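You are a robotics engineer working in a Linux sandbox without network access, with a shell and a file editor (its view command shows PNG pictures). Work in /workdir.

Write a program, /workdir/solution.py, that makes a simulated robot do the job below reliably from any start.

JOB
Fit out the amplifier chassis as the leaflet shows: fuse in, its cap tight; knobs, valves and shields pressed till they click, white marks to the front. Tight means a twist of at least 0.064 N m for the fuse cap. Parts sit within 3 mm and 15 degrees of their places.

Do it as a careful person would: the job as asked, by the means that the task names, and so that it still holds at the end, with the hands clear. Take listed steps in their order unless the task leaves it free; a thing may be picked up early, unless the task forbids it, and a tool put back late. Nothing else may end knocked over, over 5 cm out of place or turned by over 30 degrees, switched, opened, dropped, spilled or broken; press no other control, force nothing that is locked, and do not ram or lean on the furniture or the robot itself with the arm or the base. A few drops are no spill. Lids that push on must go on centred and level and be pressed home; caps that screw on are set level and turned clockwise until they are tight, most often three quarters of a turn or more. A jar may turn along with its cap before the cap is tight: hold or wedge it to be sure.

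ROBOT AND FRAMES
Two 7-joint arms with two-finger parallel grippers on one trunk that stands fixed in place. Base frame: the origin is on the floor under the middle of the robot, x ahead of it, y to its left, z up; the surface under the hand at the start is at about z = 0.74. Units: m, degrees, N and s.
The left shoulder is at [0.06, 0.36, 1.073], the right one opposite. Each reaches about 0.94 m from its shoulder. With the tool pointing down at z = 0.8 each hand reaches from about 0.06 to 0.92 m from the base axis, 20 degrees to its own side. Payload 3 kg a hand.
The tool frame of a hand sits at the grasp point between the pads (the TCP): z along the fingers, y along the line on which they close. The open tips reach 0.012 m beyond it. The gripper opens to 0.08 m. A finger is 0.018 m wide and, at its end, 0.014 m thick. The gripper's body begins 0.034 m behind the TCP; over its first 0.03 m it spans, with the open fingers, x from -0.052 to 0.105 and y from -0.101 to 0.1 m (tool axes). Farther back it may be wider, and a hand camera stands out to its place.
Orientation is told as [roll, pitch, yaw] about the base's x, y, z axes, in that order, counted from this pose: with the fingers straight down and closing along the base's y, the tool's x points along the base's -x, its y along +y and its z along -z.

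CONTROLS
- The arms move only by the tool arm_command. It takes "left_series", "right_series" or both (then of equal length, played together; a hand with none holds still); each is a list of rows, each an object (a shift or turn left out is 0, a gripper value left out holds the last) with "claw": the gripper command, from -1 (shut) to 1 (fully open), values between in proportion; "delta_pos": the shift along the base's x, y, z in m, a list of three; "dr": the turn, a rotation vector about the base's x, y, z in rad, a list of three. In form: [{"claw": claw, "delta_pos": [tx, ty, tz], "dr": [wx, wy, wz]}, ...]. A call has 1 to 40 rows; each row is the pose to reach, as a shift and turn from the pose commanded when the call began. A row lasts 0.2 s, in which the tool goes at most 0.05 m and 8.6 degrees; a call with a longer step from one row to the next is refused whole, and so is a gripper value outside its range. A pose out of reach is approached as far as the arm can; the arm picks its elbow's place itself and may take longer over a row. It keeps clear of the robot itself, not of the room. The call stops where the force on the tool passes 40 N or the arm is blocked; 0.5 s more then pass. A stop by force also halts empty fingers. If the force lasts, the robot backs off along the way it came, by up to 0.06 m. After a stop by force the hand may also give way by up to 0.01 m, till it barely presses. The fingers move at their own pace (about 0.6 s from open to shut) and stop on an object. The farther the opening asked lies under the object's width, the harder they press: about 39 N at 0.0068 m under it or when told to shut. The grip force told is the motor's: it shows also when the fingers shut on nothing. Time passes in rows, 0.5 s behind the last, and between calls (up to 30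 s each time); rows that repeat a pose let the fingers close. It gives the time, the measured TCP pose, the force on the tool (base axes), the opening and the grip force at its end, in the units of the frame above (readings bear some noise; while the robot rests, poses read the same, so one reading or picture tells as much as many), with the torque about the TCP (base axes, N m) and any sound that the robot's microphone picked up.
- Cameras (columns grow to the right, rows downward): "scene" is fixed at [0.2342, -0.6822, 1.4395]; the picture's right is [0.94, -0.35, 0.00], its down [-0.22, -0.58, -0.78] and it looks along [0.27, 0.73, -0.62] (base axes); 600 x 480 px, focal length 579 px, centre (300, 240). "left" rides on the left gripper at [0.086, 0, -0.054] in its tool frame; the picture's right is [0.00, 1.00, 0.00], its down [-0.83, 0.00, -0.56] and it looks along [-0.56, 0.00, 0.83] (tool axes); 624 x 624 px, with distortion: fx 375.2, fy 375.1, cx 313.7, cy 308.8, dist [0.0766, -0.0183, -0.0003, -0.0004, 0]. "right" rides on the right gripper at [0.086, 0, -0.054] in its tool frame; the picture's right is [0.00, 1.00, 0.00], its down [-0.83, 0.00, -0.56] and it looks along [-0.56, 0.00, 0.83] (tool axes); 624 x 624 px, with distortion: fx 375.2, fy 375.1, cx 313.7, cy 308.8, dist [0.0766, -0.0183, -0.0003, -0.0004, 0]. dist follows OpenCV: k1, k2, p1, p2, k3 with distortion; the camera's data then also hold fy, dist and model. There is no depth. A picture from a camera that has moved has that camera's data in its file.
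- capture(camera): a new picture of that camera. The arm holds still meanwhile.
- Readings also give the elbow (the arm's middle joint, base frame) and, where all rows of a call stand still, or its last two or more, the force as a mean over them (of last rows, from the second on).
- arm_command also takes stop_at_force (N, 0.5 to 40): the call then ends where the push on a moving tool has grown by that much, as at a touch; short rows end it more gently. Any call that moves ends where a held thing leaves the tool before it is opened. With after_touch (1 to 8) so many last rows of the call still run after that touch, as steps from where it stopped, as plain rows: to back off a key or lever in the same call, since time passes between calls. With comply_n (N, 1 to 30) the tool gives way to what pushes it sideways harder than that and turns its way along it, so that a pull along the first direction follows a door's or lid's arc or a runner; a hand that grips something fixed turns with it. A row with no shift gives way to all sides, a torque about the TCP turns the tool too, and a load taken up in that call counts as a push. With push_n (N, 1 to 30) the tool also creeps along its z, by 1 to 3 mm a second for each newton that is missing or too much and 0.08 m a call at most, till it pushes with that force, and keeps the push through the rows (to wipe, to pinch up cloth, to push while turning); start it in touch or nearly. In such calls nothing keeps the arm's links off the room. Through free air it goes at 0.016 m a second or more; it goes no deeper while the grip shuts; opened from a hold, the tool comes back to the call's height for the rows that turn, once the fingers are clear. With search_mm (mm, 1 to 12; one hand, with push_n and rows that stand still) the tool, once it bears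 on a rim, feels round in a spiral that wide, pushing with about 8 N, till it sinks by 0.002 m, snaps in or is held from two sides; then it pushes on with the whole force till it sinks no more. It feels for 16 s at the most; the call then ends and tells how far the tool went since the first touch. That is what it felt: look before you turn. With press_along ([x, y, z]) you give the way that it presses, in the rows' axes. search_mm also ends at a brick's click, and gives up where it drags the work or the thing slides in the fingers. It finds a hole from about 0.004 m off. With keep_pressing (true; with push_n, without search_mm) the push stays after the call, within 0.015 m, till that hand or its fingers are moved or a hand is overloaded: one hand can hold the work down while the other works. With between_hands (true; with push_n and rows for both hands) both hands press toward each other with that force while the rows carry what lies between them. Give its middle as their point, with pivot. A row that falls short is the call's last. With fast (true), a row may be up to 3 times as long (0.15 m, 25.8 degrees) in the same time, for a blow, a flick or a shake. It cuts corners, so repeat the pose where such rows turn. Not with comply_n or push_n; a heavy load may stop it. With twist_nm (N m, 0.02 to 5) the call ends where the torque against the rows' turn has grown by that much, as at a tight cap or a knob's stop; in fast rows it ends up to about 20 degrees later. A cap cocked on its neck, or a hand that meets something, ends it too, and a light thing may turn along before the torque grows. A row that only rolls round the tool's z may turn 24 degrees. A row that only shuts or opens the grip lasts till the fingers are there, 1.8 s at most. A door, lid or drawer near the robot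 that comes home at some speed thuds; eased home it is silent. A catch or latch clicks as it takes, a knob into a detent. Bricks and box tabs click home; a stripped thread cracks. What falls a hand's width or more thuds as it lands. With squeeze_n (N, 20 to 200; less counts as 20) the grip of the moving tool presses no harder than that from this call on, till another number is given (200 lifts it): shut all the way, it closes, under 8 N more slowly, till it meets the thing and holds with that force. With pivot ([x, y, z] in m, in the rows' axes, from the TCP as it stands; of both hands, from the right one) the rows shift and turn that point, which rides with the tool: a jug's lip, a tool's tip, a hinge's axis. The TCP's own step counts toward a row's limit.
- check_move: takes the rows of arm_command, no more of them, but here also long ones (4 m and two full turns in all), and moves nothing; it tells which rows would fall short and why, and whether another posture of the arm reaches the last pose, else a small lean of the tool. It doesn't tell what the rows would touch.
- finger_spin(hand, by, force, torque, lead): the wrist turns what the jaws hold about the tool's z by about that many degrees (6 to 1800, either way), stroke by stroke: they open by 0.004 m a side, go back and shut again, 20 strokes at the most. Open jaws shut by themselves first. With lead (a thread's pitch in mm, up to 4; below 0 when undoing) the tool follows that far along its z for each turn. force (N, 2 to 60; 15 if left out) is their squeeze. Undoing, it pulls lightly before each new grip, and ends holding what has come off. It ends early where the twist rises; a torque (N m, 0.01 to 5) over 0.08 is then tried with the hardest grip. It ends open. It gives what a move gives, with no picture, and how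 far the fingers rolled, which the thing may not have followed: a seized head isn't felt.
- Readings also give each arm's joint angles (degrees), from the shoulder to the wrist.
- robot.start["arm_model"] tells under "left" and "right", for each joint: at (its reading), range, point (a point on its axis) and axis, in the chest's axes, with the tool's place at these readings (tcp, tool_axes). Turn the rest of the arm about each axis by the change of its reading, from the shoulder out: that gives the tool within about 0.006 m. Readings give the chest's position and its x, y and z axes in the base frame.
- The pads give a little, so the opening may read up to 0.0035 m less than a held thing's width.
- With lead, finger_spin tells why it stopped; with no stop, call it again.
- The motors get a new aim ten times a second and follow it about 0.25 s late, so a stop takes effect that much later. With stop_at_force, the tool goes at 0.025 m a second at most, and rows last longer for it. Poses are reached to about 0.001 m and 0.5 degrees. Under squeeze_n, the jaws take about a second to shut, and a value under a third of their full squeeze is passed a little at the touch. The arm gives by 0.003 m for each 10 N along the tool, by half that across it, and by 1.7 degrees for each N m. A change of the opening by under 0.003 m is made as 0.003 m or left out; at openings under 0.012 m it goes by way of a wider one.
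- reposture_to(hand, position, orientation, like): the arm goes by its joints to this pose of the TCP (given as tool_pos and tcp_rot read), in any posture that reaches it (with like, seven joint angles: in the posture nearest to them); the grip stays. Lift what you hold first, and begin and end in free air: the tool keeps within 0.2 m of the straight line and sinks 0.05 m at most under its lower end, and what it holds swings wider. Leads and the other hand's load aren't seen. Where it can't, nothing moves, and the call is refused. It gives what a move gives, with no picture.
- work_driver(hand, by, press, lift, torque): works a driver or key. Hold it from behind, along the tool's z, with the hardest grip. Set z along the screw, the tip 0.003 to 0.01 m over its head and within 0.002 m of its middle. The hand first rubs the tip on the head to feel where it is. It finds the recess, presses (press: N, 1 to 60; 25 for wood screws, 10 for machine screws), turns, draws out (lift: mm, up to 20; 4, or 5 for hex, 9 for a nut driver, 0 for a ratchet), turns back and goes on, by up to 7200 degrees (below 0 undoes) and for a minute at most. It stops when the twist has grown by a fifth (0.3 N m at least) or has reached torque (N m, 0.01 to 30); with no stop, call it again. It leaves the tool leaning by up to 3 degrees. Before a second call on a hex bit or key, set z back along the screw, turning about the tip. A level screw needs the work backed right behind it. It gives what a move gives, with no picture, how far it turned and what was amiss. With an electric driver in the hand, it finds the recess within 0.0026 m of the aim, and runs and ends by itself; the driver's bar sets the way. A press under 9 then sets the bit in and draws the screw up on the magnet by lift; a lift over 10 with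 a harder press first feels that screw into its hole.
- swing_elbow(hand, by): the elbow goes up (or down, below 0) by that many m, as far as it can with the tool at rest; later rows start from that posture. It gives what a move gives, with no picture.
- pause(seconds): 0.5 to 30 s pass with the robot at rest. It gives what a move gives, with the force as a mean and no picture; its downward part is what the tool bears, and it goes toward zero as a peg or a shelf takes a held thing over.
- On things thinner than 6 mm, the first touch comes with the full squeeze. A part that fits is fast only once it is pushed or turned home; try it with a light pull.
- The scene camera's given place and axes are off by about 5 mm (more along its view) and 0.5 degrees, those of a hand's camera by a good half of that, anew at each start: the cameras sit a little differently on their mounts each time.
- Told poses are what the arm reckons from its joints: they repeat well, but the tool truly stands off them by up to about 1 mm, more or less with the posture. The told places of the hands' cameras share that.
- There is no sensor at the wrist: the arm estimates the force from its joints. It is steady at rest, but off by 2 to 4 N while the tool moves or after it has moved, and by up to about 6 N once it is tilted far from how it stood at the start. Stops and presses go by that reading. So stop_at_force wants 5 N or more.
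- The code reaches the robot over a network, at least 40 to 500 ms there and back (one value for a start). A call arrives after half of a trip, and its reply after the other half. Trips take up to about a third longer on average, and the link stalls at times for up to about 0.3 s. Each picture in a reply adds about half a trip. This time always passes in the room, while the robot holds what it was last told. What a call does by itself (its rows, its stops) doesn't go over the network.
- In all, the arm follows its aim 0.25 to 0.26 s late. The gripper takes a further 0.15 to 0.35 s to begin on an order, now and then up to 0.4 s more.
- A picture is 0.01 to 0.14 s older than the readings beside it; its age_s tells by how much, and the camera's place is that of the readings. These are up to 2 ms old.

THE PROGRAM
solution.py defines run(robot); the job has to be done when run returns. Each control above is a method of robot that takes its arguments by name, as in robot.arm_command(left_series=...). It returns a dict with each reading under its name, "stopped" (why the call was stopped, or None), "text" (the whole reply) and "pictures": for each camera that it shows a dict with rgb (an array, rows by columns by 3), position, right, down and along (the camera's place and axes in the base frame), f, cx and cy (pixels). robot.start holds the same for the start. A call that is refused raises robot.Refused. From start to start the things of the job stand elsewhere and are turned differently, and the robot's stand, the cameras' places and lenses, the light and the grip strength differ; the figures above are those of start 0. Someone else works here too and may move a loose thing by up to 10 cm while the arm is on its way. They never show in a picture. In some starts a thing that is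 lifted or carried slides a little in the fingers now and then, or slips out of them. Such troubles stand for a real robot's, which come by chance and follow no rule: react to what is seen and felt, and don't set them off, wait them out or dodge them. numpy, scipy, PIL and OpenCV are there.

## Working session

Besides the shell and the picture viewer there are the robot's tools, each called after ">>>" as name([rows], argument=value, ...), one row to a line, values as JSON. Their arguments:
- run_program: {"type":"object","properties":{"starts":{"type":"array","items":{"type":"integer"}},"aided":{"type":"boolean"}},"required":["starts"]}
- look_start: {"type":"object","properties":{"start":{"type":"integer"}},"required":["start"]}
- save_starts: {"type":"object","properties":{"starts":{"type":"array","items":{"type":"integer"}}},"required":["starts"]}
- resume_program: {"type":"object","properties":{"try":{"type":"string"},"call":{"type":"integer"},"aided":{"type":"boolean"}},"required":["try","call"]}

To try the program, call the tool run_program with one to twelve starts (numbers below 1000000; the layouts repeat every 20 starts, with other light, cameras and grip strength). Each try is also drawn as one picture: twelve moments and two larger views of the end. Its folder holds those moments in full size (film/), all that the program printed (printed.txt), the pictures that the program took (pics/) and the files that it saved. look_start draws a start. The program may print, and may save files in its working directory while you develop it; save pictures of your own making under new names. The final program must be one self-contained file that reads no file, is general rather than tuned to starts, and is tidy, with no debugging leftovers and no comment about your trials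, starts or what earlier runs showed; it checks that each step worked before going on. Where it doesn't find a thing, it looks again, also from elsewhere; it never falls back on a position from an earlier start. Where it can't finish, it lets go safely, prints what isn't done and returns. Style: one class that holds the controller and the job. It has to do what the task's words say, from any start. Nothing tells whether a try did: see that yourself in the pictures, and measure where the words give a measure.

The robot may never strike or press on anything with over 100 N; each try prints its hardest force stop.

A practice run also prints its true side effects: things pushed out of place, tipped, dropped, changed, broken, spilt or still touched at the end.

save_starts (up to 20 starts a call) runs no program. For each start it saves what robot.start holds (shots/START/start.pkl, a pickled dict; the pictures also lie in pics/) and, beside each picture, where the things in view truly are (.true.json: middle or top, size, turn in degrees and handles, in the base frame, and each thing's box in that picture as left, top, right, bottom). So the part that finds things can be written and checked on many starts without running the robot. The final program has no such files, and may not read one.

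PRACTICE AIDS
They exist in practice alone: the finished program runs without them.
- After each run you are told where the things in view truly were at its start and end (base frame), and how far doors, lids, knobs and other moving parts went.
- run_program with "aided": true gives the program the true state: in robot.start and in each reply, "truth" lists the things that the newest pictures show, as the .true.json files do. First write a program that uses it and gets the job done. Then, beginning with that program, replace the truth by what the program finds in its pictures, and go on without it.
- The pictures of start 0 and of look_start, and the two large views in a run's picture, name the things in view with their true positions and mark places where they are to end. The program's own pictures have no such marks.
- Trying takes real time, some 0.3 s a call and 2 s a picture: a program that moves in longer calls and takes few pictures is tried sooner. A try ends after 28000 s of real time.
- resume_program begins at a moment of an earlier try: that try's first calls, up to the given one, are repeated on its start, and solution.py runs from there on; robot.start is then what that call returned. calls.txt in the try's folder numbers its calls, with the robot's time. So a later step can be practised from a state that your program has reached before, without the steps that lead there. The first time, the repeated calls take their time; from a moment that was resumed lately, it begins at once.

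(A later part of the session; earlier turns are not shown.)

```bash
cd /workdir; sed -n 330,610p dev/act.py; cat dev/debug.py
```

```text
    def stations(self, part):
        """Free level spots on the board and the chassis to set a part down on."""
        solids = self.obstacles(part)
        spots = carry(self.bench, block(np.arange(-0.165, 0.09, 0.005), np.arange(-0.33, 0.33, 0.005), [0]))
        spots[:, 2] = level(relief(solids), spots)
        around = level(relief(solids, 0.001), spots[:, None] + lathe([(r, 0) for r in (0.008, 0.016, part.kind.radius + 0.008)]))
        spots = spots[(np.ptp(around, axis=1) < 0.001) & (np.abs(spots[:, 2:] - (BOARD, PLATE)).min(1) < 0.001)]
        cramped = level(relief(solids, 0.045), spots) > spots[:, 2] + 0.02
        spots, chosen = spots[np.argsort(cramped + np.linalg.norm((spots - self.seat((-0.16, 0), 0))[:, :2], axis=1))], []
        while len(spots) and len(chosen) < 12:
            chosen.append(spots[0])
            spots = spots[np.linalg.norm(spots - spots[0], axis=1) > 0.06]
        return np.array(chosen)

    def transfers(self, part, feet, way, maps, final):
        """The ways to take the part and put it down standing or lying with its foot at one of these points, the easiest first."""
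        kind, ground, found = part.kind, relief(self.fixed()), []
        takes = self.grasps(part, (0, -5, -10, -20, -30, 15) if final else np.arange(-50, 56, 5), ground)
        grips = [gripped(tool, part.pose) for tool in matrix(takes)]
        pitches = np.array([lean(grip) - (way == "lying") * np.copysign(90, lean(grip)) for grip in grips])
        usable = np.flatnonzero(np.abs(pitches) < 58)
        for hand in SHOULDERS:
            costs = hardship(hand, takes[usable], kind.width + 0.014, maps)
            for barred in self.barred:
                costs[(barred.hand == hand) & (np.abs(takes[usable] - barred.take) < (0.01, 0.01, 0.01, 1, 8, 15)).all(1)] = np.inf
            ranks = np.argsort(costs + np.abs(pitches[usable]) / 15)[:min(np.isfinite(costs).sum(), 150 if final else 12)]
            for cost, k in zip(costs[ranks], usable[ranks]):
                grip, yaws = grips[k], YAWS if final else YAWS[::2]
                if final and kind.marked:
                    yaws = mark_yaw(grip, self.front()) + np.array([-360, 0, 360])
                    cost += 0.7 * (grip[0, 0] < 0.3)
                for foot in feet:
                    puts = placing(grip, foot, pitches[k], yaws) if final else self.puts(kind, grip, foot, pitches[k], yaws, ground)
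                    totals = cost + hardship(hand, puts, kind.width + 0.008, maps) + np.abs(yaws - takes[k, 5]) / 360
                    found += [Item(cost=total, hand=hand, take=takes[k], put=put, grip=grip, way=way, final=final)
                              for total, put in zip(totals, puts) if total < np.inf]
        return sorted(found, key=lambda transfer: transfer.cost)

    def plans(self, part, place, maps, stops):
        """First transfers that lead to the seat by way of so many stops on the bench."""
        if not stops:
            if attitude(part.pose) == "standing":
                yield from self.transfers(part, [self.seat(place, part.kind.release)], "standing", maps, True)[:40:4]
            return
        for way in ("standing", "lying")[:stops]:
            feet = self.stations(part) + (way == "lying") * part.kind.radius * UP
            tried = []
            for transfer in self.transfers(part, feet, way, maps, False):
                pose = matrix(transfer.put) @ transfer.grip
                turn = pose[:3, 2 if way == "lying" else 0] * (way == "lying" or part.kind.marked)
                if len(tried) < 10 and all(np.linalg.norm(pose[:3, 3] - foot) > 0.03 or np.linalg.norm(turn - other) > 0.7 for foot, other in tried):
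                    tried.append((pose[:3, 3], turn))
                    if next(self.plans(Item(name=part.name, kind=part.kind, pose=pose), place, maps, stops - 1), None):
                        yield transfer

    def plan(self, part, place):
        maps = self.maps(part)
        for stops in range(3):
            for transfer in self.plans(part, place, maps, stops):
                take, put = transfer.take, transfer.put
                if self.reachable(transfer.hand, [take + 0.1 * RISE, take, take + 0.1 * RISE, put + 0.07 * RISE, put]):
                    return transfer
        return None

    def stance(self, hand, point, reach, opening, span, part):
        """The easiest pose with the tool's axis on this point, this far beyond the TCP, that leaves room for so many steps clockwise."""
        maps, options = self.maps(part), []
        for pitch in (0, -5, -10, -20, -30):
            poses = placing(upright(reach * UP), point, pitch, YAWS)
            costs = np.convolve(hardship(hand, poses, opening, maps) + np.abs(YAWS - self.aim[hand][5]) / 180, np.ones(span + 1), "valid")
            options += zip(costs, poses[span:])
        cost, pose = min(options, key=lambda option: option[0])
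        return pose - self.offset if cost < np.inf else None

    # Handling

    def approach(self, part, transfer):
        """Goes down over the part under the camera's eye, and tells whether it rests as planned."""
        hand, kind, planned, views = transfer.hand, part.kind, part.pose, []
        for height, slack in ((0.10, 0.012), (0.035, 0.004)):
            before = middle(kind, part.pose)
            pose = transfer.take + height * RISE + np.r_[before - middle(kind, planned), 0, 0, 0]
            if not (self.move(hand, pose) if views else self.travel(hand, pose, kind.width + 0.014)):
                self.barred.append(transfer)
                return False
            views.append(self.picture(hand, part))
            if observe(views[-1:], part, 250 * slack) < 0.3 or np.linalg.norm(middle(kind, part.pose) - before) > slack:
                self.forget(part)
                self.mirages.append(part)
                self.robot.pause(seconds=3)
                return False
        observe(views, part, 1)
        turn = (part.pose[:3, :3] * planned[:3, :3]).sum(0)[0 if kind.marked and attitude(planned) == "standing" else 2]
        return np.linalg.norm(middle(kind, part.pose) - middle(kind, planned)) < 0.005 and turn > 0.99

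    def take(self, part, transfer):
        """Grips the part, and measures how it sits in the fingers and how these sit before the camera."""
        hand, kind, prone = transfer.hand, part.kind, attitude(part.pose) == "lying"
        grasps = self.grasps(part, [transfer.take[4]], relief(self.fixed()))
        pose = grasps[np.abs(grasps[:, 5] - transfer.take[5]).argmin()] - self.offset - prone * max(0.006 - kind.radius, 0) * RISE
        self.move(hand, pose + 0.03 * RISE, pose, step=0.01, stop_at_force=10)
        if np.linalg.norm((self.measured(hand) - pose)[:3]) > 0.003:
            self.barred.append(transfer)
            self.rise(hand)
            return False
        self.hold(hand, opening=0.0)
        self.held, self.grip = part, gripped(matrix(self.measured(hand) + self.offset), part.pose)
        if abs(self.width(hand) - kind.width) > min(0.004, kind.width / 2):
            self.let_go(hand)
            self.forget(part)
            self.mirages.append(part)
            return False
        view = self.picture(hand, part)
        pivot = (view.tool[:3, 3] - part.pose[:3, 3]) @ part.pose[:3, 2]
        pose = refine([view], kind, view.tool @ self.grip, (0.7, 0.7, 0.3 * prone, 0, prone, 0, 3), FINE, pivot, jaw_axes(view), faces=False)
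        self.grip = gripped(view.tool, pose)
        self.grips_seen[hand] += 1
        self.lens[hand][0] -= (carry(pose, [pivot * UP])[0] - view.tool[:3, 3]) @ view.tool[:3, 1] / self.grips_seen[hand]
        return True

    def let_go(self, hand):
        """Opens the fingers and lifts them clear; a part that has left them before is struck off the list."""
        part = self.held
        if self.holding(hand):
            part.pose = matrix(self.measured(hand) + self.offset) @ self.grip
        else:
            self.forget(part)
        self.hold(hand, opening=max(self.width(hand), part.kind.width) + 0.008)
        self.held = self.grip = None
        self.rise(hand)

    def check_grip(self, hand):
        """Looks at the held part, which may have slipped in the fingers; returns the picture, or None if the part is gone."""
        if not self.holding(hand):
            return None
        view = self.picture(hand, self.held)
        self.grip = gripped(view.tool, track_held(view, self.held.kind, view.tool @ self.grip))
        return view

    def foot_height(self, hand):
        return (matrix(self.measured(hand) + self.offset) @ self.grip)[2, 3]

    def set_down(self, hand, put, way):
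        """Puts the held part down on the bench, till it touches."""
        part, foot = self.held, (matrix(put) @ self.grip)[:3, 3]
        if self.travel(hand, put + 0.02 * RISE) and self.check_grip(hand) and way == "standing":
            foot[2] = level(relief(self.fixed()), foot)
            put = placing(self.grip, foot, lean(self.grip), [put[5]])[0] - self.offset
        if self.holding(hand) and self.move(hand, put + 0.012 * RISE):
            self.move(hand, put - 0.002 * RISE, step=0.002, stop_at_force=5)
        self.let_go(hand)
        if way == "standing":
            part.pose = upright(np.r_[part.pose[:2, 3], foot[2]], heading(part.pose[:3, 0]))

    def lay_aside(self, hand):
        """Stands the held part on the handiest free spot."""
        kind, ground = self.held.kind, relief(self.fixed())
        puts = np.vstack([self.puts(kind, self.grip, foot, lean(self.grip), YAWS, ground) for foot in self.stations(self.held)])
        costs = hardship(hand, puts, kind.width + 0.008, self.maps()) + np.abs(puts[:, 5] - self.aim[hand][5]) / 180
        self.set_down(hand, puts[costs.argmin()], "standing")

    def lined_up(self, place, yaw):
        """The pose in which the held part stands in its seat, its mark to the front if the hand has room for that; None if it has none."""
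        kind, tops = self.held.kind, relief(self.obstacles(), 0.001)
        yaws = [yaw + wrap(mark_yaw(self.grip, self.front()) - yaw) * kind.marked, yaw]
        poses = placing(self.grip, self.seat(place, kind.release), lean(self.grip), yaws)
        return next(iter(poses[clearance(poses, np.vstack([BODY, fingers(kind.width + 0.008)]), tops) > 0] - self.offset), None)

    def enter(self, hand, place, yaw):
        """Lines the held part up over its seat and feels it in, as far as it goes without force."""
        kind = self.held.kind
        hover = (level(relief(self.obstacles()), self.seat(place, 0)) + 0.014 - kind.release) * RISE
        for looks in range(4):
            pose = self.lined_up(place, yaw)
            if pose is None:
                return False
            if looks == 3 or looks and np.linalg.norm((pose + hover - self.aim[hand]) / (0.0015, 0.0015, 0.003, 2, 2, 6)) < 1:
                break
            view = (self.move if looks else self.travel)(hand, pose + hover) and self.check_grip(hand)
            if not view:
                return False
            if not self.locate(hand, view) and not looks:
                self.relocate(hand)
                pose = self.lined_up(place, yaw)
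                if pose is None or not self.travel(hand, pose + hover):
                    return False
        self.clicked = False
        self.move(hand, pose + hover, pose, step=0.002, stop_at_force=6)
        for options in (dict(rows=5, push_n=8), dict(rows=3, push_n=10, search_mm=5)):
            if self.holding(hand) and self.foot_height(hand) > kind.rim - 0.003:
                self.hold(hand, press_along=[0, 0, -1], **options)
        return self.holding(hand) and self.foot_height(hand) < kind.rim - 0.003

    def seated(self, hand, part, place, height):
        """Looks whether the released part stands on its place, its foot no higher than this, with its mark to the front."""
        view, kind = self.picture(hand, part), part.kind
        self.locate(hand, view)
        poses = np.array([upright(self.seat(place, z), heading(part.pose[:3, 0])) for z in np.arange(kind.home - 0.001, kind.rim + 0.004, 0.001)])
        pose = refine([view], kind, poses[quality([view], kind, poses, paint=False).argmax()], (0.3, 0.3, 0.5, 0.3, 0.3, 0, 0), FINE, paint=False, faces=False)
        if kind.marked:
            pose = refine([view], kind, find_mark([view], kind, pose, 0.3), (0.3, 0.3, 0.3, 0.3, 0.3, 0, 3), FINE[3:], faces=False)
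        part.pose = upright(self.seat(place, pose[2, 3]), heading(pose[:3, 0]))
        askew = abs(wrap(heading(pose[:3, 0]) - heading(self.front()))) * kind.marked
        return quality([view], kind, pose[None])[0] > 0.3 and pose[2, 3] < height + 0.002 and askew < 9

    def press(self, hand, part, place):
        """Pushes on the part's top with the shut fingertips till it clicks."""
        pose = self.stance(hand, self.seat(place, part.kind.release + part.kind.length), 0.013, 0.0, 0, part)
        if pose is None:
            return False
        for force in (28, 36):
            if not self.clicked and self.travel(hand, pose + 0.018 * RISE, opening=0.0) and self.move(hand, pose + 0.004 * RISE):
                self.move(hand, pose - 0.022 * RISE, step=0.0012, stop_at_force=force)
                self.rise(hand, 0.02)
        part.pose = upright(self.seat(place, part.kind.home if self.clicked else part.kind.release), heading(part.pose[:3, 0]))
        return self.clicked

    def tighten(self, hand, part, place):
        """Screws the cap down, stroke by stroke, until the twist has stood well above that of an empty stroke twice in a row."""
        opening, twists = part.kind.width + 0.009, []
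        start = self.stance(hand, self.seat(place, part.kind.home + part.kind.grip), 0, opening, 6, part)
        if start is None or not self.travel(hand, start + 0.03 * RISE, opening):
            return False
        stroke = [start - (0, 0, 0.001 * share, 0, 0, 60 * share) for share in (0.25, 0.5, 0.75, 1, 1, 1)]
        while len(twists) < 30 and (len(twists) < 3 or min(twists[-2:]) < twists[0] + 0.1):
            if not self.move(hand, start, step=0.02):
                break
            self.hold(hand, opening=0.0 if twists else opening)
            self.send(hand, stroke)
            twists.append(self.state[hand + "_wrist_torque"][2])
            self.hold(hand, opening=opening)
        self.rise(hand)
        return len(twists) > 2 and min(twists[-2:]) >= twists[0] + 0.1

    def carry_over(self, part, place, transfer):
        """Does one transfer, and tells whether it has left the part in its seat."""
        hand = transfer.hand
        if not (self.approach(part, transfer) and self.take(part, transfer)):
            return False
        if not transfer.final:
            self.set_down(hand, transfer.put, transfer.way)
            return False
        entered = any(self.holding(hand) and self.enter(hand, place, transfer.put[5]) for _ in range(3))
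        if entered or not self.holding(hand):
            self.let_go(hand)
        else:
            self.lay_aside(hand)
        return entered and (part.name == "shield" or self.seated(hand, part, place, part.kind.release))

    def fit(self, name, place):
        """Brings a part of this kind to its place and makes it fast; after a mishap it starts over from where the part is."""
        self.mirages, self.barred = [], []
        for _ in range(14):
            part = self.search(name)
            transfer = part and self.plan(part, place)
            if not transfer:
                return False
            hand = transfer.hand
            if self.carry_over(part, place, transfer) and (name in ("fuse", "fuse cap") or self.press(hand, part, place)):
                self.forget(part)
                self.fitted.append(part)
                return name != "fuse cap" or self.tighten(hand, part, place) and self.seated(hand, part, place, part.kind.home)
        return False

    def run(self):
        steps = [(name, place) for name, kind in KINDS.items() for place in kind.places]
        undone = []
        if not self.get_bearings():
            print("Not done: nothing is fitted, the chassis wasn't found.")
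            return
        for name, place in steps:
            if any(place == other for _, other in undone) or not self.fit(name, place):
                undone.append((name, place))
        for hand in SHOULDERS:
            self.park(hand)
        print("Not done: " + ", ".join(name for name, _ in undone) if undone else "All parts are fitted.")


def run(robot):
    Fitter(robot).run()


# ---- development add-on
import pickle, time, functools
np.set_printoptions(precision=2, suppress=True, linewidth=170)
LOG = open("log.txt", "w", buffering=1)
SUMMARY = []
_print = print
def print(*a): _print(*a, file=LOG)
NAMES={'black pointer knob':'black knob','red pointer knob':'red knob','long fuse':'fuse','fuse cap':'fuse cap','small valve':'small valve','valve shield':'shield','rectifier valve':'rectifier','power valve':'power valve'}
def pp(pose): return f"[{' '.join(f'{1000*v:.1f}' for v in pose[:3])} | {' '.join(f'{v:.1f}' for v in pose[3:])}]"
def describe(self, part, pose=None):
    pose = part.pose if pose is None else pose
    c = middle(part.kind, pose); rel = (np.linalg.inv(self.chassis) @ np.r_[c, 1])[:3] * 1000
    tilt = np.degrees(np.arccos(np.clip(pose[2, 2], -1, 1)))
    s = f"{part.name} rel {np.round(rel, 1)} tilt {tilt:.1f} mark {heading(pose[:3, 0 if tilt < 45 else 2]):.0f}"
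    T = [t for t in getattr(self, "truth", []) if NAMES.get(t["name"]) == part.name]
    if T:
        t = min(T, key=lambda t: np.linalg.norm(c - t["centre"])); s += f" | err {np.round((c - t['centre']) * 1000, 1)} true tilt {t['tilt']} mark {wrap(t['yaw'] - 90):.0f}"
    return s
def patch(name):
    def deco(f):
        old = getattr(Fitter, name)
        setattr(Fitter, name, lambda self, *a, **k: f(self, functools.partial(old, self), *a, **k))
    return deco
@patch("send")
def _(self, old, hand, poses, opening=None, **o):
    r = old(hand, poses, opening, **o); st = self.state
    extra = [l for l in st["text"].split("\n") if not l.startswith(("left_", "right_", "chest", "time_s", "left joints", "right joints"))]
    print(f"    t={st['time_s']:.1f} {hand[0]} n{len(poses)} {pp(poses[-1])} err {pp(self.measured(hand) - poses[-1])} F {st[hand + '_wrist_force']} Tz {st[hand + '_wrist_torque'][2]} w {st[hand + '_gripper_width']}", opening if opening is not None else "", o or "", extra or "", "" if r else "NOT")
    if st.get("truth"): self.truth = st["truth"]
    if "heard" in st["text"] and "snap" not in st["text"]: SUMMARY.append(f"t={st['time_s']:.0f} {[l for l in extra if 'heard' in l]}")
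    return r
@patch("picture")
def _(self, old, hand, subject=None):
    cap = self.robot.capture
    class Spy:
        def capture(_, camera):
            r = cap(camera=camera); self.last = r
            if r.get("truth"): self.truth = r["truth"]
            return r
    robot, self.robot = self.robot, Spy()
    try: view = old(hand, subject)
    finally: self.robot = robot
    self.shots = getattr(self, "shots", -1) + 1; self.view = view
    pic = dict(self.last["pictures"][hand]); pic["rgb"] = cv2.imencode(".png", pic["rgb"])[1] if SAVE else None
    pickle.dump(dict(pic=pic, hand=hand, w=view.opening, lens=self.lens[hand], chassis=self.chassis, bench=self.bench, truth=self.last.get("truth"), grip=self.grip,
                     held=self.held and self.held.name, loose=[(p.name, p.pose) for p in self.loose], fitted=[(p.name, p.pose) for p in self.fitted]), open(f"v{self.shots:03d}.pkl", "wb"))
    print(f"    picture {self.shots} offset {self.offset[:3] * 1000}")
    return view
_observe = observe
def observe(views, part, spread):
    q = _observe(views, part, spread); print(f"   observe x{len(views)} q {q:.2f}", describe(ME, part)); return q
_track = track_held
def track_held(view, kind, pose):
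    new = _track(view, kind, pose); q = quality([view], kind, new[None], paint=False, faces=False)[0]
    a, b = gripped(view.tool, pose), gripped(view.tool, new)
    d = (b - a)[:3, 3] * 1000; sp = wrap(mark_yaw(b, np.eye(3)[0]) - mark_yaw(a, np.eye(3)[0])) * kind.marked
    print(f"   track q {q:.2f} foot shift {d} lean {lean(a):.1f}->{lean(b):.1f} spin {sp:.1f}", describe(ME, ME.held, new))
    if np.abs(d).max() > 1.5 or abs(sp) > 5: SUMMARY.append(f"t={ME.state['time_s']:.0f} slid {ME.held.name} {np.round(d, 1)} lean {lean(b) - lean(a):.0f} spin {sp:.0f}")
    return new
_calibrate = calibrate
def calibrate(views, frame, lens, trust, reach):
    r = _calibrate(views, frame, lens, trust, reach)
    print(f"   ticks {r[2]} shift {(r[0] - frame)[:2, 3] * 1000} yaw {heading(r[0][:3, 0]):.2f}", "" if trust else r[1] * 1000); return r
@patch("plan")
def _(self, old, part, place):
    t0 = time.time(); r = old(part, place)
    print(f"  plan {time.time() - t0:.1f}s", describe(self, part), r and f"{r.hand} cost {r.cost:.1f} {r.way} final {r.final} {pp(r.take)} -> {pp(r.put)}")
    self.tries += 1
    return r
@patch("reachable")
def _(self, old, hand, goals):
    r = old(hand, goals)
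    if not r: print("   unreachable", hand, pp(goals[1]), pp(goals[-1]))
    return r
@patch("take_stock")
def _(self, old, views):
    t0 = time.time(); old(views); print(f"  stock {time.time() - t0:.0f}s: {len(self.loose)} loose"); SUMMARY.append(f"t={self.state['time_s']:.0f} stock {len(self.loose)}+{len(self.fitted)}")
@patch("fit")
def _(self, old, name, place):
    print("==", name, place); self.tries = 0; r = old(name, place)
    if not r or self.tries > 1: SUMMARY.append(f"t={self.state['time_s']:.0f} {name} {place} {'ok' if r else 'FAILED'} after {self.tries} plans")
    return r
@patch("seated")
def _(self, old, hand, part, place, height):
    r = old(hand, part, place, height)
    print(f"   seated {r} q {quality([self.view], part.kind, part.pose[None])[0]:.2f} dz {1000 * (part.pose[2, 3] - height):.1f}", describe(self, part))
    if not r: SUMMARY.append(f"t={self.state['time_s']:.0f} not seated {part.name}")
    return r
@patch("take")
def _(self, old, part, transfer):
    l0 = self.lens[transfer.hand][0]; r = old(part, transfer)
    if r: print(f"   took lens {1000 * (self.lens[transfer.hand][0] - l0):.2f} lean {lean(self.grip):.1f}", describe(self, part, self.view.tool @ self.grip))
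    else: SUMMARY.append(f"t={self.state['time_s']:.0f} take failed {part.name}")
    return r
@patch("enter")
def _(self, old, hand, place, yaw):
    r = old(hand, place, yaw); t = self.state["text"]
    print(f"   entered {r} foot {1000 * self.foot_height(hand):.1f}")
    SEARCHES.append(self.held.name[:2] + ("s" if "first touch" in t else "") + ("" if r else "!"))
    return r
@patch("press")
def _(self, old, hand, part, place):
    r = old(hand, part, place)
    if not r: SUMMARY.append(f"t={self.state['time_s']:.0f} no click {part.name}")
    return r
for _name in ("relocate", "lay_aside"):
    patch(_name)(lambda self, old, hand, n=_name: SUMMARY.append(f"t={self.state['time_s']:.0f} {n}") or old(hand))
SEARCHES = []
SAVE = True
def run(robot):
    global ME
    ME = Fitter(robot); t0 = time.time()
    try: ME.run()
    finally:
        _print("; ".join(SUMMARY)); _print(" ".join(SEARCHES), f"| fitted {len(ME.fitted)} sim {ME.state['time_s']:.0f}s real {time.time() - t0:.0f}s")
```

```bash
cd /workdir; cat dev/lg.py; python dev/lg.py 024_start160 6 all | tail -75 | cut -c1-230
```

```text
import sys,re,glob
# lg.py run step [all]
f=glob.glob(f'runs/{sys.argv[1]}*/log.txt')[0] if '/' not in sys.argv[1] else sys.argv[1]
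steps=re.split(r'(?m)^(?===)',open(f).read())
for n in sys.argv[2].split(','):
    for l in steps[int(n)].split('\n'):
        if 'all' not in sys.argv:
            if l.startswith('    t=') and not re.search(r'stop_at|push_n|NOT|heard',l): continue
            if 'observe x6' in l or 'observe x10' in l or 'observe x4' in l: continue
            if l.startswith('    picture'): print('p'+l.split()[1],end=''); continue
        l=re.sub(r"the force on the tool changed.*","",l); l=l.replace("'press_along': [0, 0, -1], ","").replace('stop_at_force','stop').replace(' foot shift','').replace('true tilt','T').replace('-0.0 ','0 ').replace('.0 ',' ')
        print(re.sub(r' +',' ',l)[:210])
 ticks 4 shift [ 1.4 -0.22] yaw -0.09 
 t=225.5 l n1 [582.8 -6 867.6 | 0 -0.1 0.0] err [-0.3 0.1 -0.9 | 0.1 0 0.2] F [0.3, 1.2, 1.5] Tz 0.05 w 0.0191 
 picture 45 offset [ 0.96 0.06 -0.36]
 track q 1.34 [0.02 0. 0. ] lean -0.1->-0.1 spin 0 fuse cap rel [ -6. -74.9 857.8] tilt 0.4 mark -1 | err [ 1.2 -0.8 -0.2] T 0 mark 157
 ticks 4 shift [0.2 0.13] yaw -0.12 
 t=230.4 l n17 [582.7 -5.8 836.7 | 0 -0.1 0.0] err [0.4 -0.4 0.1 | 0.1 0 0.2] F [1.7, 2.3, 1.5] Tz 0 w 0.0191 {'stop': 6} ["stopped in row 17 (left hand): 
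 entered True foot 816.1
 t=232 l n1 [583.1 -6.2 836.8 | 0.1 -0.1 0.2] err [-0.7 0.7 0 | 0 0 0.0] F [1.8, 0.1, 0.1] Tz -0.07 w 0.0281 0.028 
 t=233.2 l n3 [582.4 -5.5 876.8 | 0.1 -0.1 0.2] err [-0.8 0 -0.2 | -0.1 0 0.0] F [1.4, 1.6, -2.2] Tz -0.05 w 0.0281 
 picture 46 offset [ 1.08 0.02 -0.42]
 ticks 5 shift [-0.15 -0.01] yaw -0.14 
 seated True q 1.01 dz 0.6 fuse cap rel [ -6. -75. 828.4] tilt 0 mark -1 | err [ 0.2 -0.8 0.4] T 0 mark 157
 t=234.5 l n1 [582.4 -5.5 890 | 0.1 -0.1 0.2] err [-0.4 0 -0.3 | -0.1 0 0.0] F [2.2, 0.9, -1.7] Tz -0.26 w 0.0281 
 t=236 l n3 [583.1 -5.8 864.4 | 0 0 10.0] err [-0.4 0.1 0.1 | 0.1 -0.1 -0.1] F [0.9, 1.2, 0.0] Tz -0.03 w 0.0281 0.028999999999999998 
 t=237 l n2 [583.1 -5.8 834.4 | 0 0 10.0] err [-0.4 0.2 0.4 | 0 -0.1 -0.1] F [0.5, 1.1, 0.4] Tz 0.04 w 0.0281 
 t=237.9 l n1 [583.1 -5.8 834.4 | 0 0 10.0] err [-0.3 0.5 0 | 0.1 -0.1 -0.1] F [-0.2, 0.6, 0.0] Tz 0.02 w 0.0281 0.028999999999999998 
 t=239.8 l n6 [583.1 -5.8 833.4 | 0 0 -50.0] err [-0.6 0.3 0.1 | -0.1 -0.2 -0.2] F [0.5, 1.0, 0.2] Tz -0.09 w 0.0281 
 t=240.7 l n1 [583.1 -5.8 833.4 | 0 0 -50.0] err [-0.7 0.2 0.1 | -0.1 -0.2 -0.1] F [0.5, 1.1, 0.1] Tz -0.09 w 0.0281 0.028999999999999998 
 t=243 l n8 [583.1 -5.8 834.4 | 0 0 10.0] err [-0.8 0 0.4 | -0.1 -0.1 0.2] F [-1.3, 0.0, 0.7] Tz -0.22 w 0.0281 
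 t=244.2 l n1 [583.1 -5.8 834.4 | 0 0 10.0] err [-0.6 -0.3 0.5 | -0.1 -0.1 0.0] F [0.5, -1.7, 0.3] Tz -0.32 w 0.0199 0 
 t=246.1 l n6 [583.1 -5.8 833.4 | 0 0 -50.0] err [-0.5 0 1.3 | 0 -0.2 0.0] F [1.0, 0.4, 4.1] Tz -0.07 w 0.0199 
 t=247.4 l n1 [583.1 -5.8 833.4 | 0 0 -50.0] err [-0.3 0.1 0.1 | 0 -0.2 0.0] F [2.1, -0.1, 0.8] Tz -0.08 w 0.0289 0.028999999999999998 
 t=249.7 l n8 [583.1 -5.8 834.4 | 0 0 10.0] err [-0.6 0.8 0.6 | 0 -0.2 0.0] F [2.0, 0.6, 0.2] Tz -0.13 w 0.0289 
 t=251 l n1 [583.1 -5.8 834.4 | 0 0 10.0] err [-0.4 -0.1 0.4 | 0 -0.2 0.1] F [1.5, -1.2, -1.0] Tz -0.15 w 0.0203 0 
 t=252.9 l n6 [583.1 -5.8 833.4 | 0 0 -50.0] err [-0.3 0.2 1.2 | 0.1 -0.2 -0.1] F [0.2, 0.9, 2.7] Tz 0.08 w 0.0203 
 t=254.1 l n1 [583.1 -5.8 833.4 | 0 0 -50.0] err [-0.4 0.1 -0.2 | 0.1 -0.2 -0.1] F [0.6, 0.5, 1.3] Tz 0.06 w 0.0293 0.028999999999999998 
 t=256.4 l n8 [583.1 -5.8 834.4 | 0 0 10.0] err [-0.4 0.7 0.1 | 0 -0.3 0.1] F [0.7, 0.5, 1.1] Tz -0.11 w 0.0293 
 t=257.7 l n1 [583.1 -5.8 834.4 | 0 0 10.0] err [-0.5 -0.1 -0.1 | 0 -0.1 -0.1] F [0.0, -0.3, 0.9] Tz -0.06 w 0.0195 0 
 t=259.6 l n6 [583.1 -5.8 833.4 | 0 0 -50.0] err [-0.4 0.2 0.6 | 0.2 -0.1 0.0] F [-0.5, 2.7, 3.7] Tz -0.08 w 0.0195 
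 t=260.8 l n1 [583.1 -5.8 833.4 | 0 0 -50.0] err [-0.6 0.1 -0.2 | 0 -0.2 0.0] F [0.5, 1.0, 1.7] Tz -0.07 w 0.0293 0.028999999999999998 
 t=263.1 l n8 [583.1 -5.8 834.4 | 0 0 10.0] err [-0.3 0.2 -0.4 | 0 -0.2 0.1] F [-0.4, 0.8, 0.6] Tz -0.21 w 0.0293 
 t=264.4 l n1 [583.1 -5.8 834.4 | 0 0 10.0] err [-0.3 -0.2 -0.2 | 0 -0.3 -0.1] F [0.2, 0.1, 0.7] Tz -0.2 w 0.0199 0 
 t=266.3 l n6 [583.1 -5.8 833.4 | 0 0 -50.0] err [-0.3 -0.2 0.5 | 0.3 -0.3 -0.1] F [3.0, -2.0, 1.2] Tz -0.23 w 0.0199 
 t=267.4 l n1 [583.1 -5.8 833.4 | 0 0 -50.0] err [-1.1 0.8 -0.4 | 0.3 -0.3 -0.1] F [-0.3, 0.2, -0.1] Tz -0.11 w 0.0289 0.028999999999999998 
 t=269.6 l n8 [583.1 -5.8 834.4 | 0 0 10.0] err [-0.8 0.8 -0.2 | -0.2 -0.2 0.3] F [-0.6, 0.9, -1.4] Tz -0.2 w 0.0289 
 t=270.9 l n1 [583.1 -5.8 834.4 | 0 0 10.0] err [-0.9 -0.1 0 | -0.1 -0.1 0.1] F [0.9, -1.2, -0.6] Tz -0.12 w 0.0203 0 
 t=272.8 l n6 [583.1 -5.8 833.4 | 0 0 -50.0] err [-0.7 0.4 0.7 | 0 -0.2 -0.1] F [0.2, 2.2, 3.0] Tz -0.06 w 0.0203 
 t=274.3 l n1 [583.1 -5.8 833.4 | 0 0 -50.0] err [-0.7 0.3 -0.1 | -0.1 -0.1 0.0] F [0.4, -0.1, 0.0] Tz -0.07 w 0.0293 0.028999999999999998 
 t=276.6 l n8 [583.1 -5.8 834.4 | 0 0 10.0] err [-1 0.3 -0.4 | -0.1 -0.2 0.2] F [0.9, -0.2, 0.7] Tz 0 w 0.0293 
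 t=277.9 l n1 [583.1 -5.8 834.4 | 0 0 10.0] err [-1 -0.1 -0.4 | 0.1 -0.2 0.0] F [1.9, -1.6, 0.7] Tz 0.08 w 0.0195 0 
 t=279.8 l n6 [583.1 -5.8 833.4 | 0 0 -50.0] err [-0.8 0.3 0.3 | 0.1 -0.1 0.1] F [0.4, 2.7, -0.9] Tz -0.02 w 0.0191 
 t=281.1 l n1 [583.1 -5.8 833.4 | 0 0 -50.0] err [-0.8 0.2 0.3 | 0.1 -0.1 0.1] F [0.4, 2.2, -0.7] Tz -0.02 w 0.0293 0.028999999999999998 
 t=283.3 l n8 [583.1 -5.8 834.4 | 0 0 10.0] err [-0.6 0.2 -0.1 | 0 -0.1 0.3] F [0.6, 0.1, -1.3] Tz 0.1 w 0.0293 
 t=284.6 l n1 [583.1 -5.8 834.4 | 0 0 10.0] err [-0.5 0 0.1 | 0 -0.2 0.1] F [1.5, 0.2, -1.1] Tz 0.13 w 0.0199 0 
 t=286.5 l n6 [583.1 -5.8 833.4 | 0 0 -50.0] err [-0.5 -0.1 0.9 | 0.1 -0.2 0.0] F [1.7, -0.4, 0.1] Tz 0.08 w 0.0199 
 t=287.7 l n1 [583.1 -5.8 833.4 | 0 0 -50.0] err [-1.2 0.6 0.1 | 0.2 -0.2 0.0] F [0.9, 2.9, -1.5] Tz 0.09 w 0.0289 0.028999999999999998 
 t=290 l n8 [583.1 -5.8 834.4 | 0 0 10.0] err [-0.2 0.4 0.1 | -0.3 0 0.1] F [1.1, 1.7, -0.3] Tz -0.11 w 0.0289 
 t=291.3 l n1 [583.1 -5.8 834.4 | 0 0 10.0] err [-0.2 -0.1 0.2 | -0.2 0 -0.1] F [0.6, -0.6, -0.8] Tz -0.19 w 0.0203 0 
 t=293.2 l n6 [583.1 -5.8 833.4 | 0 0 -50.0] err [-0.2 0 1 | 0 -0.1 0.0] F [1.4, 2.9, 2.9] Tz -0.14 w 0.0203 
 t=294.8 l n1 [583.1 -5.8 833.4 | 0 0 -50.0] err [-0.3 0 0 | 0 -0.1 0.0] F [1.8, 1.2, 0.1] Tz -0.1 w 0.0293 0.028999999999999998 
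 t=297 l n8 [583.1 -5.8 834.4 | 0 0 10.0] err [-0.4 0.7 -0.1 | -0.1 -0.1 0.3] F [1.8, -2.1, -0.7] Tz 0.09 w 0.0293 
 t=298.3 l n1 [583.1 -5.8 834.4 | 0 0 10.0] err [-0.3 -0.1 0.3 | -0.1 -0.2 0.1] F [2.2, -3.2, 0.1] Tz 0.11 w 0.0191 0 
 t=300.2 l n6 [583.1 -5.8 833.4 | 0 0 -50.0] err [-0.4 0 1 | 0 -0.3 0.0] F [-0.1, 0.4, 2.8] Tz -0.22 w 0.0191 
 t=301.3 l n1 [583.1 -5.8 833.4 | 0 0 -50.0] err [-0.5 0.3 -0.3 | 0 -0.3 0.0] F [0.4, 0.9, -0.1] Tz -0.22 w 0.0293 0.028999999999999998 
 t=303.5 l n8 [583.1 -5.8 834.4 | 0 0 10.0] err [-0.8 0.2 0.4 | -0.2 -0.1 0.0] F [0.0, 1.8, 0.7] Tz 0.07 w 0.0293 
 t=304.6 l n1 [583.1 -5.8 834.4 | 0 0 10.0] err [-1.1 -0.1 0.3 | 0 -0.1 0.0] F [1.0, -0.4, -0.1] Tz -0.01 w 0.0199 0 
 t=306.4 l n6 [583.1 -5.8 833.4 | 0 0 -50.0] err [-0.8 0.6 1 | 0.2 -0.2 -0.1] F [0.0, -0.2, 2.2] Tz -0.12 w 0.0199 
 t=308.2 l n1 [583.1 -5.8 833.4 | 0 0 -50.0] err [-1 0.8 0 | 0.2 -0.2 -0.1] F [0.5, -1.4, -0.4] Tz -0.05 w 0.0289 0.028999999999999998 
 t=310.6 l n8 [583.1 -5.8 834.4 | 0 0 10.0] err [-1.3 0.2 0.1 | -0.3 -0.1 0.1] F [2.6, 2.1, -0.9] Tz -0.04 w 0.0289 
 t=311.8 l n1 [583.1 -5.8 834.4 | 0 0 10.0] err [-1.3 -0.1 0.1 | -0.2 -0.1 -0.1] F [1.5, 0.0, -0.7] Tz -0.06 w 0.0199 0 
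 t=313.7 l n6 [583.1 -5.8 833.4 | 0 0 -50.0] err [-1 0.7 0.9 | -0.1 -0.2 -0.1] F [-1.1, 1.0, 3.5] Tz -0.02 w 0.0199 
 t=315 l n1 [583.1 -5.8 833.4 | 0 0 -50.0] err [-1 0.7 -0.3 | -0.1 -0.2 -0.1] F [0.4, 0.9, 1.8] Tz 0.12 w 0.0289 0.028999999999999998 
 t=317.3 l n8 [583.1 -5.8 834.4 | 0 0 10.0] err [-0.6 0.3 -0.1 | -0.1 -0.1 0.3] F [0.5, 1.6, 0.0] Tz -0.24 w 0.0289 
 t=318.5 l n1 [583.1 -5.8 834.4 | 0 0 10.0] err [-0.9 -0.1 0.1 | -0.1 -0.1 0.1] F [0.1, -0.1, -0.5] Tz -0.19 w 0.0191 0 
 t=320.4 l n6 [583.1 -5.8 833.4 | 0 0 -50.0] err [-0.7 0.2 0.6 | 0 0 0.7] F [1.3, 3.4, 2.5] Tz 0.2 w 0.0191 
 t=321.7 l n1 [583.1 -5.8 833.4 | 0 0 -50.0] err [-0.8 0.3 0.4 | -0.1 0.1 -0.3] F [1.5, 2.0, 0.0] Tz -0.14 w 0.0293 0.028999999999999998 
 t=324 l n8 [583.1 -5.8 834.4 | 0 0 10.0] err [-0.1 0.7 0.4 | 0.2 -0.2 0.2] F [1.5, 2.7, -0.7] Tz -0.09 w 0.0293 
 t=325.3 l n1 [583.1 -5.8 834.4 | 0 0 10.0] err [-0.3 0 0.4 | 0.2 -0.2 -0.1] F [0.9, 0.9, -0.4] Tz -0.13 w 0.0199 0 
 t=327.2 l n6 [583.1 -5.8 833.4 | 0 0 -50.0] err [-0.6 0.3 1.2 | 0 -0.3 0.6] F [1.9, -0.7, 0.7] Tz 0.37 w 0.0195 
 t=328.5 l n1 [583.1 -5.8 833.4 | 0 0 -50.0] err [-0.8 0.2 0 | 0 -0.2 0.0] F [2.2, 1.2, -0.8] Tz -0.03 w 0.0293 0.028999999999999998 
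 t=329.6 l n2 [582.3 -5.6 873.4 | 0 -0.2 -50.0] err [-1.3 0.8 -0.3 | 0 0 0.1] F [1.9, -0.1, -1.1] Tz -0.18 w 0.0293 
 picture 47 offset [ 1.36 -0.78 -0.03]
 ticks 4 shift [ 0.46 -1.16] yaw -0.13 
 seated True q 1.11 dz 1.4 fuse cap rel [ -6. -75. 826.2] tilt 0 mark -1 | err [ 0.7 -1.9 1.2] T 0 mark 157
```

```bash
cd /workdir; python dev/lg.py 024_start176 6 all | grep -A1 " n6 " | grep -v "^--" | tail -62 | sed -e 's/ l n[0-9] \[[^]]*\]//' | cut -c1-130; python dev/lg.py 024_start176 6 all | grep -B6 -m1 "n8 \[" | tail -3;  cat runs/024_start176/printed.txt | tail -30 | cut -c1-400
```

```text
 t=281.9 err [0.3 -1.4 0.2 | 0 0 -0.3] F [-1.4, 0.4, -3.1] Tz 0.03 w 0.0275 
 t=282.6 err [0.2 -1.3 0 | 0 0 -0.3] F [-1.4, 0.5, -3.1] Tz 0.03 w 0.0275 0.028999999999999998 
 t=287.7 err [0 0.4 0.4 | -0.1 0.1 0.0] F [-3.7, 4.0, 1.6] Tz -0.01 w 0.0201 
 t=289.2 err [0 0.3 0.4 | -0.1 0 0.0] F [-1.1, -1.4, -1.1] Tz -0.02 w 0.0292 0.028999999999999998 
 t=294.3 err [0.1 0.3 0.5 | -0.1 0.1 -0.1] F [-4.5, 5.0, 0.8] Tz -0.19 w 0.0194 
 t=295.7 err [0.1 0.2 0.6 | 0 0 -0.1] F [-1.7, 0.1, -1.8] Tz -0.2 w 0.0296 0.028999999999999998 
 t=300.7 err [0.3 -0.2 0.3 | -0.1 0 -0.1] F [-3.1, 4.1, -1.7] Tz -0.14 w 0.0201 
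 t=302.6 err [0.3 -0.2 0.3 | -0.1 0 -0.1] F [-2.5, -0.1, -1.7] Tz -0.14 w 0.0289 0.028999999999999998 
 t=307.8 err [0.2 0.3 1 | -0.3 0.1 0.0] F [-3.8, 5.1, 0.2] Tz -0.17 w 0.0204 
 t=309.6 err [0.2 0.3 1 | -0.2 0.1 0.0] F [-1.0, 0.5, -2.1] Tz -0.16 w 0.0292 0.028999999999999998 
 t=314.7 err [0 0.2 0.7 | -0.3 0.1 0.1] F [-3.6, 4.3, 0.1] Tz -0.15 w 0.019 
 t=316.2 err [0 0.2 0.7 | -0.3 0 0.0] F [-0.9, 0.2, -2.5] Tz -0.16 w 0.0292 0.028999999999999998 
 t=321.3 err [-0.2 0.2 0.9 | -0.2 -0.1 -0.1] F [-4.6, 5.4, 0.4] Tz -0.25 w 0.0201 
 t=322.8 err [-0.2 0.2 0.9 | -0.3 -0.1 -0.1] F [-1.9, 0.0, -2.6] Tz -0.25 w 0.0289 0.028999999999999998 
 t=328 err [0.6 -0.5 0.4 | -0.2 0.1 0.0] F [-0.8, 2.6, -0.9] Tz -0.02 w 0.0201 
 t=329.1 err [-0.1 -0.8 0.5 | -0.2 0.1 0.0] F [-1.3, -0.5, -1.9] Tz -0.1 w 0.0292 0.028999999999999998 
 t=334.2 err [0.4 0 0.7 | -0.2 0.1 0.0] F [-2.2, 3.4, 0.6] Tz -0.23 w 0.019 
 t=335.8 err [0.4 0 0.7 | -0.1 0 -0.1] F [-1.2, -0.6, -1.6] Tz -0.23 w 0.0292 0.028999999999999998 
 t=340.8 err [-0.1 0.4 0.5 | -0.3 0 -0.2] F [-4.5, 5.0, -1.4] Tz -0.12 w 0.0201 
 t=342.7 err [-0.1 0.4 0.5 | -0.3 -0.1 -0.2] F [-1.4, 0.4, -3.9] Tz -0.14 w 0.0289 0.028999999999999998 
 t=347.7 err [0 0 0.8 | -0.2 -0.2 -0.1] F [-3.4, 5.5, 1.5] Tz -0.13 w 0.0201 
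 t=349.7 err [0 -0.1 0.8 | -0.2 -0.2 -0.1] F [-1.1, 1.0, -0.9] Tz -0.14 w 0.0289 0.028999999999999998 
 t=354.8 err [0.2 -0.1 0.4 | 0.1 0 0.1] F [-2.6, 5.3, -0.1] Tz -0.42 w 0.019 
 t=356.1 err [0.2 -0.1 0.6 | 0.1 0 0.0] F [-1.6, 1.0, -3.3] Tz -0.38 w 0.0292 0.028999999999999998 
 t=361.2 err [0 -0.4 0.4 | 0 0.1 -0.2] F [-2.8, 4.2, -1.6] Tz -0.08 w 0.0197 
 t=362.1 err [0.2 -1 -0.2 | 0 0 -0.3] F [-0.5, 0.2, -0.9] Tz -0.11 w 0.0296 0.028999999999999998 
 t=367.1 err [0.5 -0.3 0.4 | 0.1 0 -0.3] F [-1.0, 5.4, 0.3] Tz -0.02 w 0.0197 
 t=368.7 err [0.5 -0.3 0.4 | 0.1 0 -0.3] F [-1.5, 1.1, -2.9] Tz -0.08 w 0.0296 0.028999999999999998 
 t=373.8 err [0.3 0 0.2 | 0.1 0.1 0.0] F [-1.9, 3.7, -0.6] Tz -0.08 w 0.0197 
 t=375.3 err [0.2 0 0.2 | 0.2 0.1 -0.1] F [-0.4, 0.9, -2.0] Tz -0.13 w 0.0286 0.028999999999999998 
 t=380.4 err [1 -0.9 0.1 | 0.1 -0.1 0.0] F [1.6, 0.0, 0.3] Tz -0.12 w 0.0197 
 t=381.3 err [-0.3 -1.2 0.1 | 0.1 -0.1 0.0] F [-0.4, -1.1, -2.5] Tz -0.18 w 0.0296 0.028999999999999998 
 t=386.4 err [0.9 -0.8 0.3 | 0.1 -0.1 -0.1] F [0.4, 1.6, -0.9] Tz -0.1 w 0.0197 
 t=387.7 err [-0.2 -1.3 0.1 | 0.2 -0.1 -0.1] F [-2.1, 0.4, -1.5] Tz -0.22 w 0.0296 0.028999999999999998 
 t=392.8 err [0.3 -0.4 0.3 | 0.1 0 -0.3] F [0.8, 0.8, -1.4] Tz -0.09 w 0.0197 
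 t=393.7 err [-0.1 -1.7 0 | 0.1 0 -0.3] F [-0.4, 1.3, -2.9] Tz -0.12 w 0.0296 0.028999999999999998 
 t=399 err [0.7 -0.6 0.3 | 0.1 -0.1 -0.1] F [-0.1, 1.9, 0.4] Tz -0.32 w 0.0197 
 t=400.1 err [0 -0.9 0.3 | 0.1 -0.1 -0.1] F [-1.7, 0.4, -1.8] Tz -0.37 w 0.0296 0.028999999999999998 
 t=405.2 err [0.2 -0.6 0.3 | 0.1 0 -0.2] F [1.1, 0.7, -0.2] Tz -0.15 w 0.0197 
 t=406.3 err [-0.1 -1 -0.3 | 0.1 0.1 -0.2] F [-1.3, -0.7, -2.0] Tz -0.15 w 0.0296 0.028999999999999998 
 t=411.4 err [0.7 -1 0.1 | 0.1 -0.1 -0.2] F [1.7, -1.0, -1.7] Tz -0.05 w 0.0197 
 t=412.5 err [-0.2 -1.5 0.4 | 0.1 -0.1 -0.3] F [-0.7, -0.9, -1.2] Tz -0.11 w 0.0296 0.028999999999999998 
 t=417.6 err [0.1 0.2 0.2 | 0 -0.1 -0.2] F [-2.3, 4.8, -2.9] Tz -0.1 w 0.0197 
 t=418.9 err [0.1 0.2 0.3 | 0.1 -0.1 -0.3] F [-1.7, 0.4, -3.1] Tz -0.19 w 0.0296 0.028999999999999998 
 t=424 err [0.7 -1 0.2 | 0.1 0 -0.3] F [3.7, 0.0, 0.8] Tz -0.19 w 0.0197 
 t=425.1 err [-0.2 -1.4 0.1 | 0 0 0.0] F [-0.7, 0.8, -0.7] Tz -0.17 w 0.0296 0.028999999999999998 
 t=430.1 err [0.5 -0.5 0.1 | 0 -0.1 -0.3] F [1.3, 0.5, -1.5] Tz -0.06 w 0.0197 
 t=431.6 err [-0.3 -0.8 -0.1 | 0 -0.1 -0.3] F [-1.3, 0.1, -1.4] Tz -0.19 w 0.0286 0.028999999999999998 
 t=436.6 err [0.3 -0.4 0.2 | 0 -0.1 0.1] F [-0.5, 1.2, -3.0] Tz -0.03 w 0.0197 
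 t=437.6 err [0.4 -0.4 0.2 | 0 -0.1 0.1] F [-0.3, 1.8, -2.7] Tz -0.03 w 0.0296 0.028999999999999998 
 t=442.6 err [0.4 -0.4 0.1 | 0.1 -0.1 0.1] F [1.5, -0.3, -1.2] Tz -0.17 w 0.0197 
 t=443.8 err [0.1 -0.8 0 | 0.1 -0.1 0.1] F [0.3, 0.4, -2.1] Tz -0.15 w 0.0286 0.028999999999999998 
 t=448.6 err [0.7 -0.6 0.2 | 0 -0.1 -0.2] F [-0.7, -1.3, -0.2] Tz -0.13 w 0.0197 
 t=449.6 err [0.2 -0.7 -0.2 | 0 -0.1 -0.1] F [-1.1, -0.3, -2.5] Tz -0.03 w 0.0296 0.028999999999999998 
 t=454.6 err [0.5 -0.7 0.3 | 0 -0.1 -0.1] F [-2.7, 0.5, -0.1] Tz -0.19 w 0.0197 
 t=455.6 err [0.5 -0.7 0.2 | 0 -0.1 -0.1] F [-1.8, 0.8, -2.8] Tz -0.19 w 0.0296 0.028999999999999998 
 t=460.6 err [0.5 -0.7 0.2 | 0.1 0 -0.2] F [-0.9, 2.2, -1.5] Tz -0.34 w 0.0197 
 t=461.6 err [-0.4 -1.3 0.1 | 0.1 0 -0.2] F [-0.5, 0.1, -2.5] Tz -0.18 w 0.0296 0.028999999999999998 
 t=466.4 err [0.4 -0.6 0.2 | 0 -0.1 0.0] F [1.9, 1.3, -2.6] Tz -0.14 w 0.0197 
 t=467.6 err [0 -0.8 0 | 0 -0.1 0.0] F [-1.1, 0.0, -2.4] Tz -0.18 w 0.0286 0.028999999999999998 
 track q 0.81 [0.21 0. 0.01] lean 90.3->90.3 spin 0 fuse cap rel [-172. -0.6 778.4] tilt 86.6 mark 180 | err [ 0.3 -0.7 0.4] T 86 mark -178
 t=211.9 l n1 [309.4 -80.4 776.4 | 0 3.6 0.0] err [0.1 -0.1 -0.4 | 0.2 0.1 -0.3] F [-2.7, -0.6, -0.8] Tz -0.1 w 0.0197 
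 t=214 l n8 [309.4 -80.4 762.4 | 0 3.6 0.0] err [0.3 0 2.8 | 0.2 0.1 -0.4] F [-1.7, -1.1, -0.6] Tz -0.07 w 0.0197 {'stop': 5} ["stopped in row 8 (left hand): 
t=32 stock 15+0; t=468 fuse cap (-0.006, -0.075) FAILED after 4 plans; t=506 slid small valve [-0.1 -0.   0. ] lean 0 spin -5; t=679 shield (-0.006, 0.11) ok after 3 plans; t=718 rectifier (0.048, -0.052) ok after 3 plans; t=754 slid power valve [ 4.6 -0.  -0.8] lean -2 spin 3
bl bl bls re fu fu sm sm sm shs sh sh re po pos | fitted 15 sim 778s real 952sTraceback (most recent call last):
  File "/workdir/dev/lg.py", line 12, in <module>
    print(re.sub(r' +',' ',l)[:210])
    ~~~~~^^^^^^^^^^^^^^^^^^^^^^^^^^^
BrokenPipeError: [Errno 32] Broken pipe
```

```bash
cd /workdir; grep -n "finger_spin\|twist_nm" dev/*.py | cut -c1-220; grep -l "finger_spin" runs/*/calls.txt; grep -h "finger_spin" runs/*/calls.txt | cut -c1-200 | head -20; grep -h -i "rolled\|twist" runs/*/printed.txt runs/*/log.txt 2>/dev/null | cut -c1-330 | head -30
```

```text
runs/007_start12/calls.txt
39 70.3 s finger_spin
t=70.3 right  pos [0.5813, 0.0104, 0.8358] [1.0, -0.7, -122.2] F [-0.3, -1.7, -0.2] T [0.25, -0.12, 0.1] w 0.0 g 0.1 stop the grip shut on nothing ['fingers rolled: 63.0', 'strokes: 2', 'stopped: the grip shut on nothing']
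```

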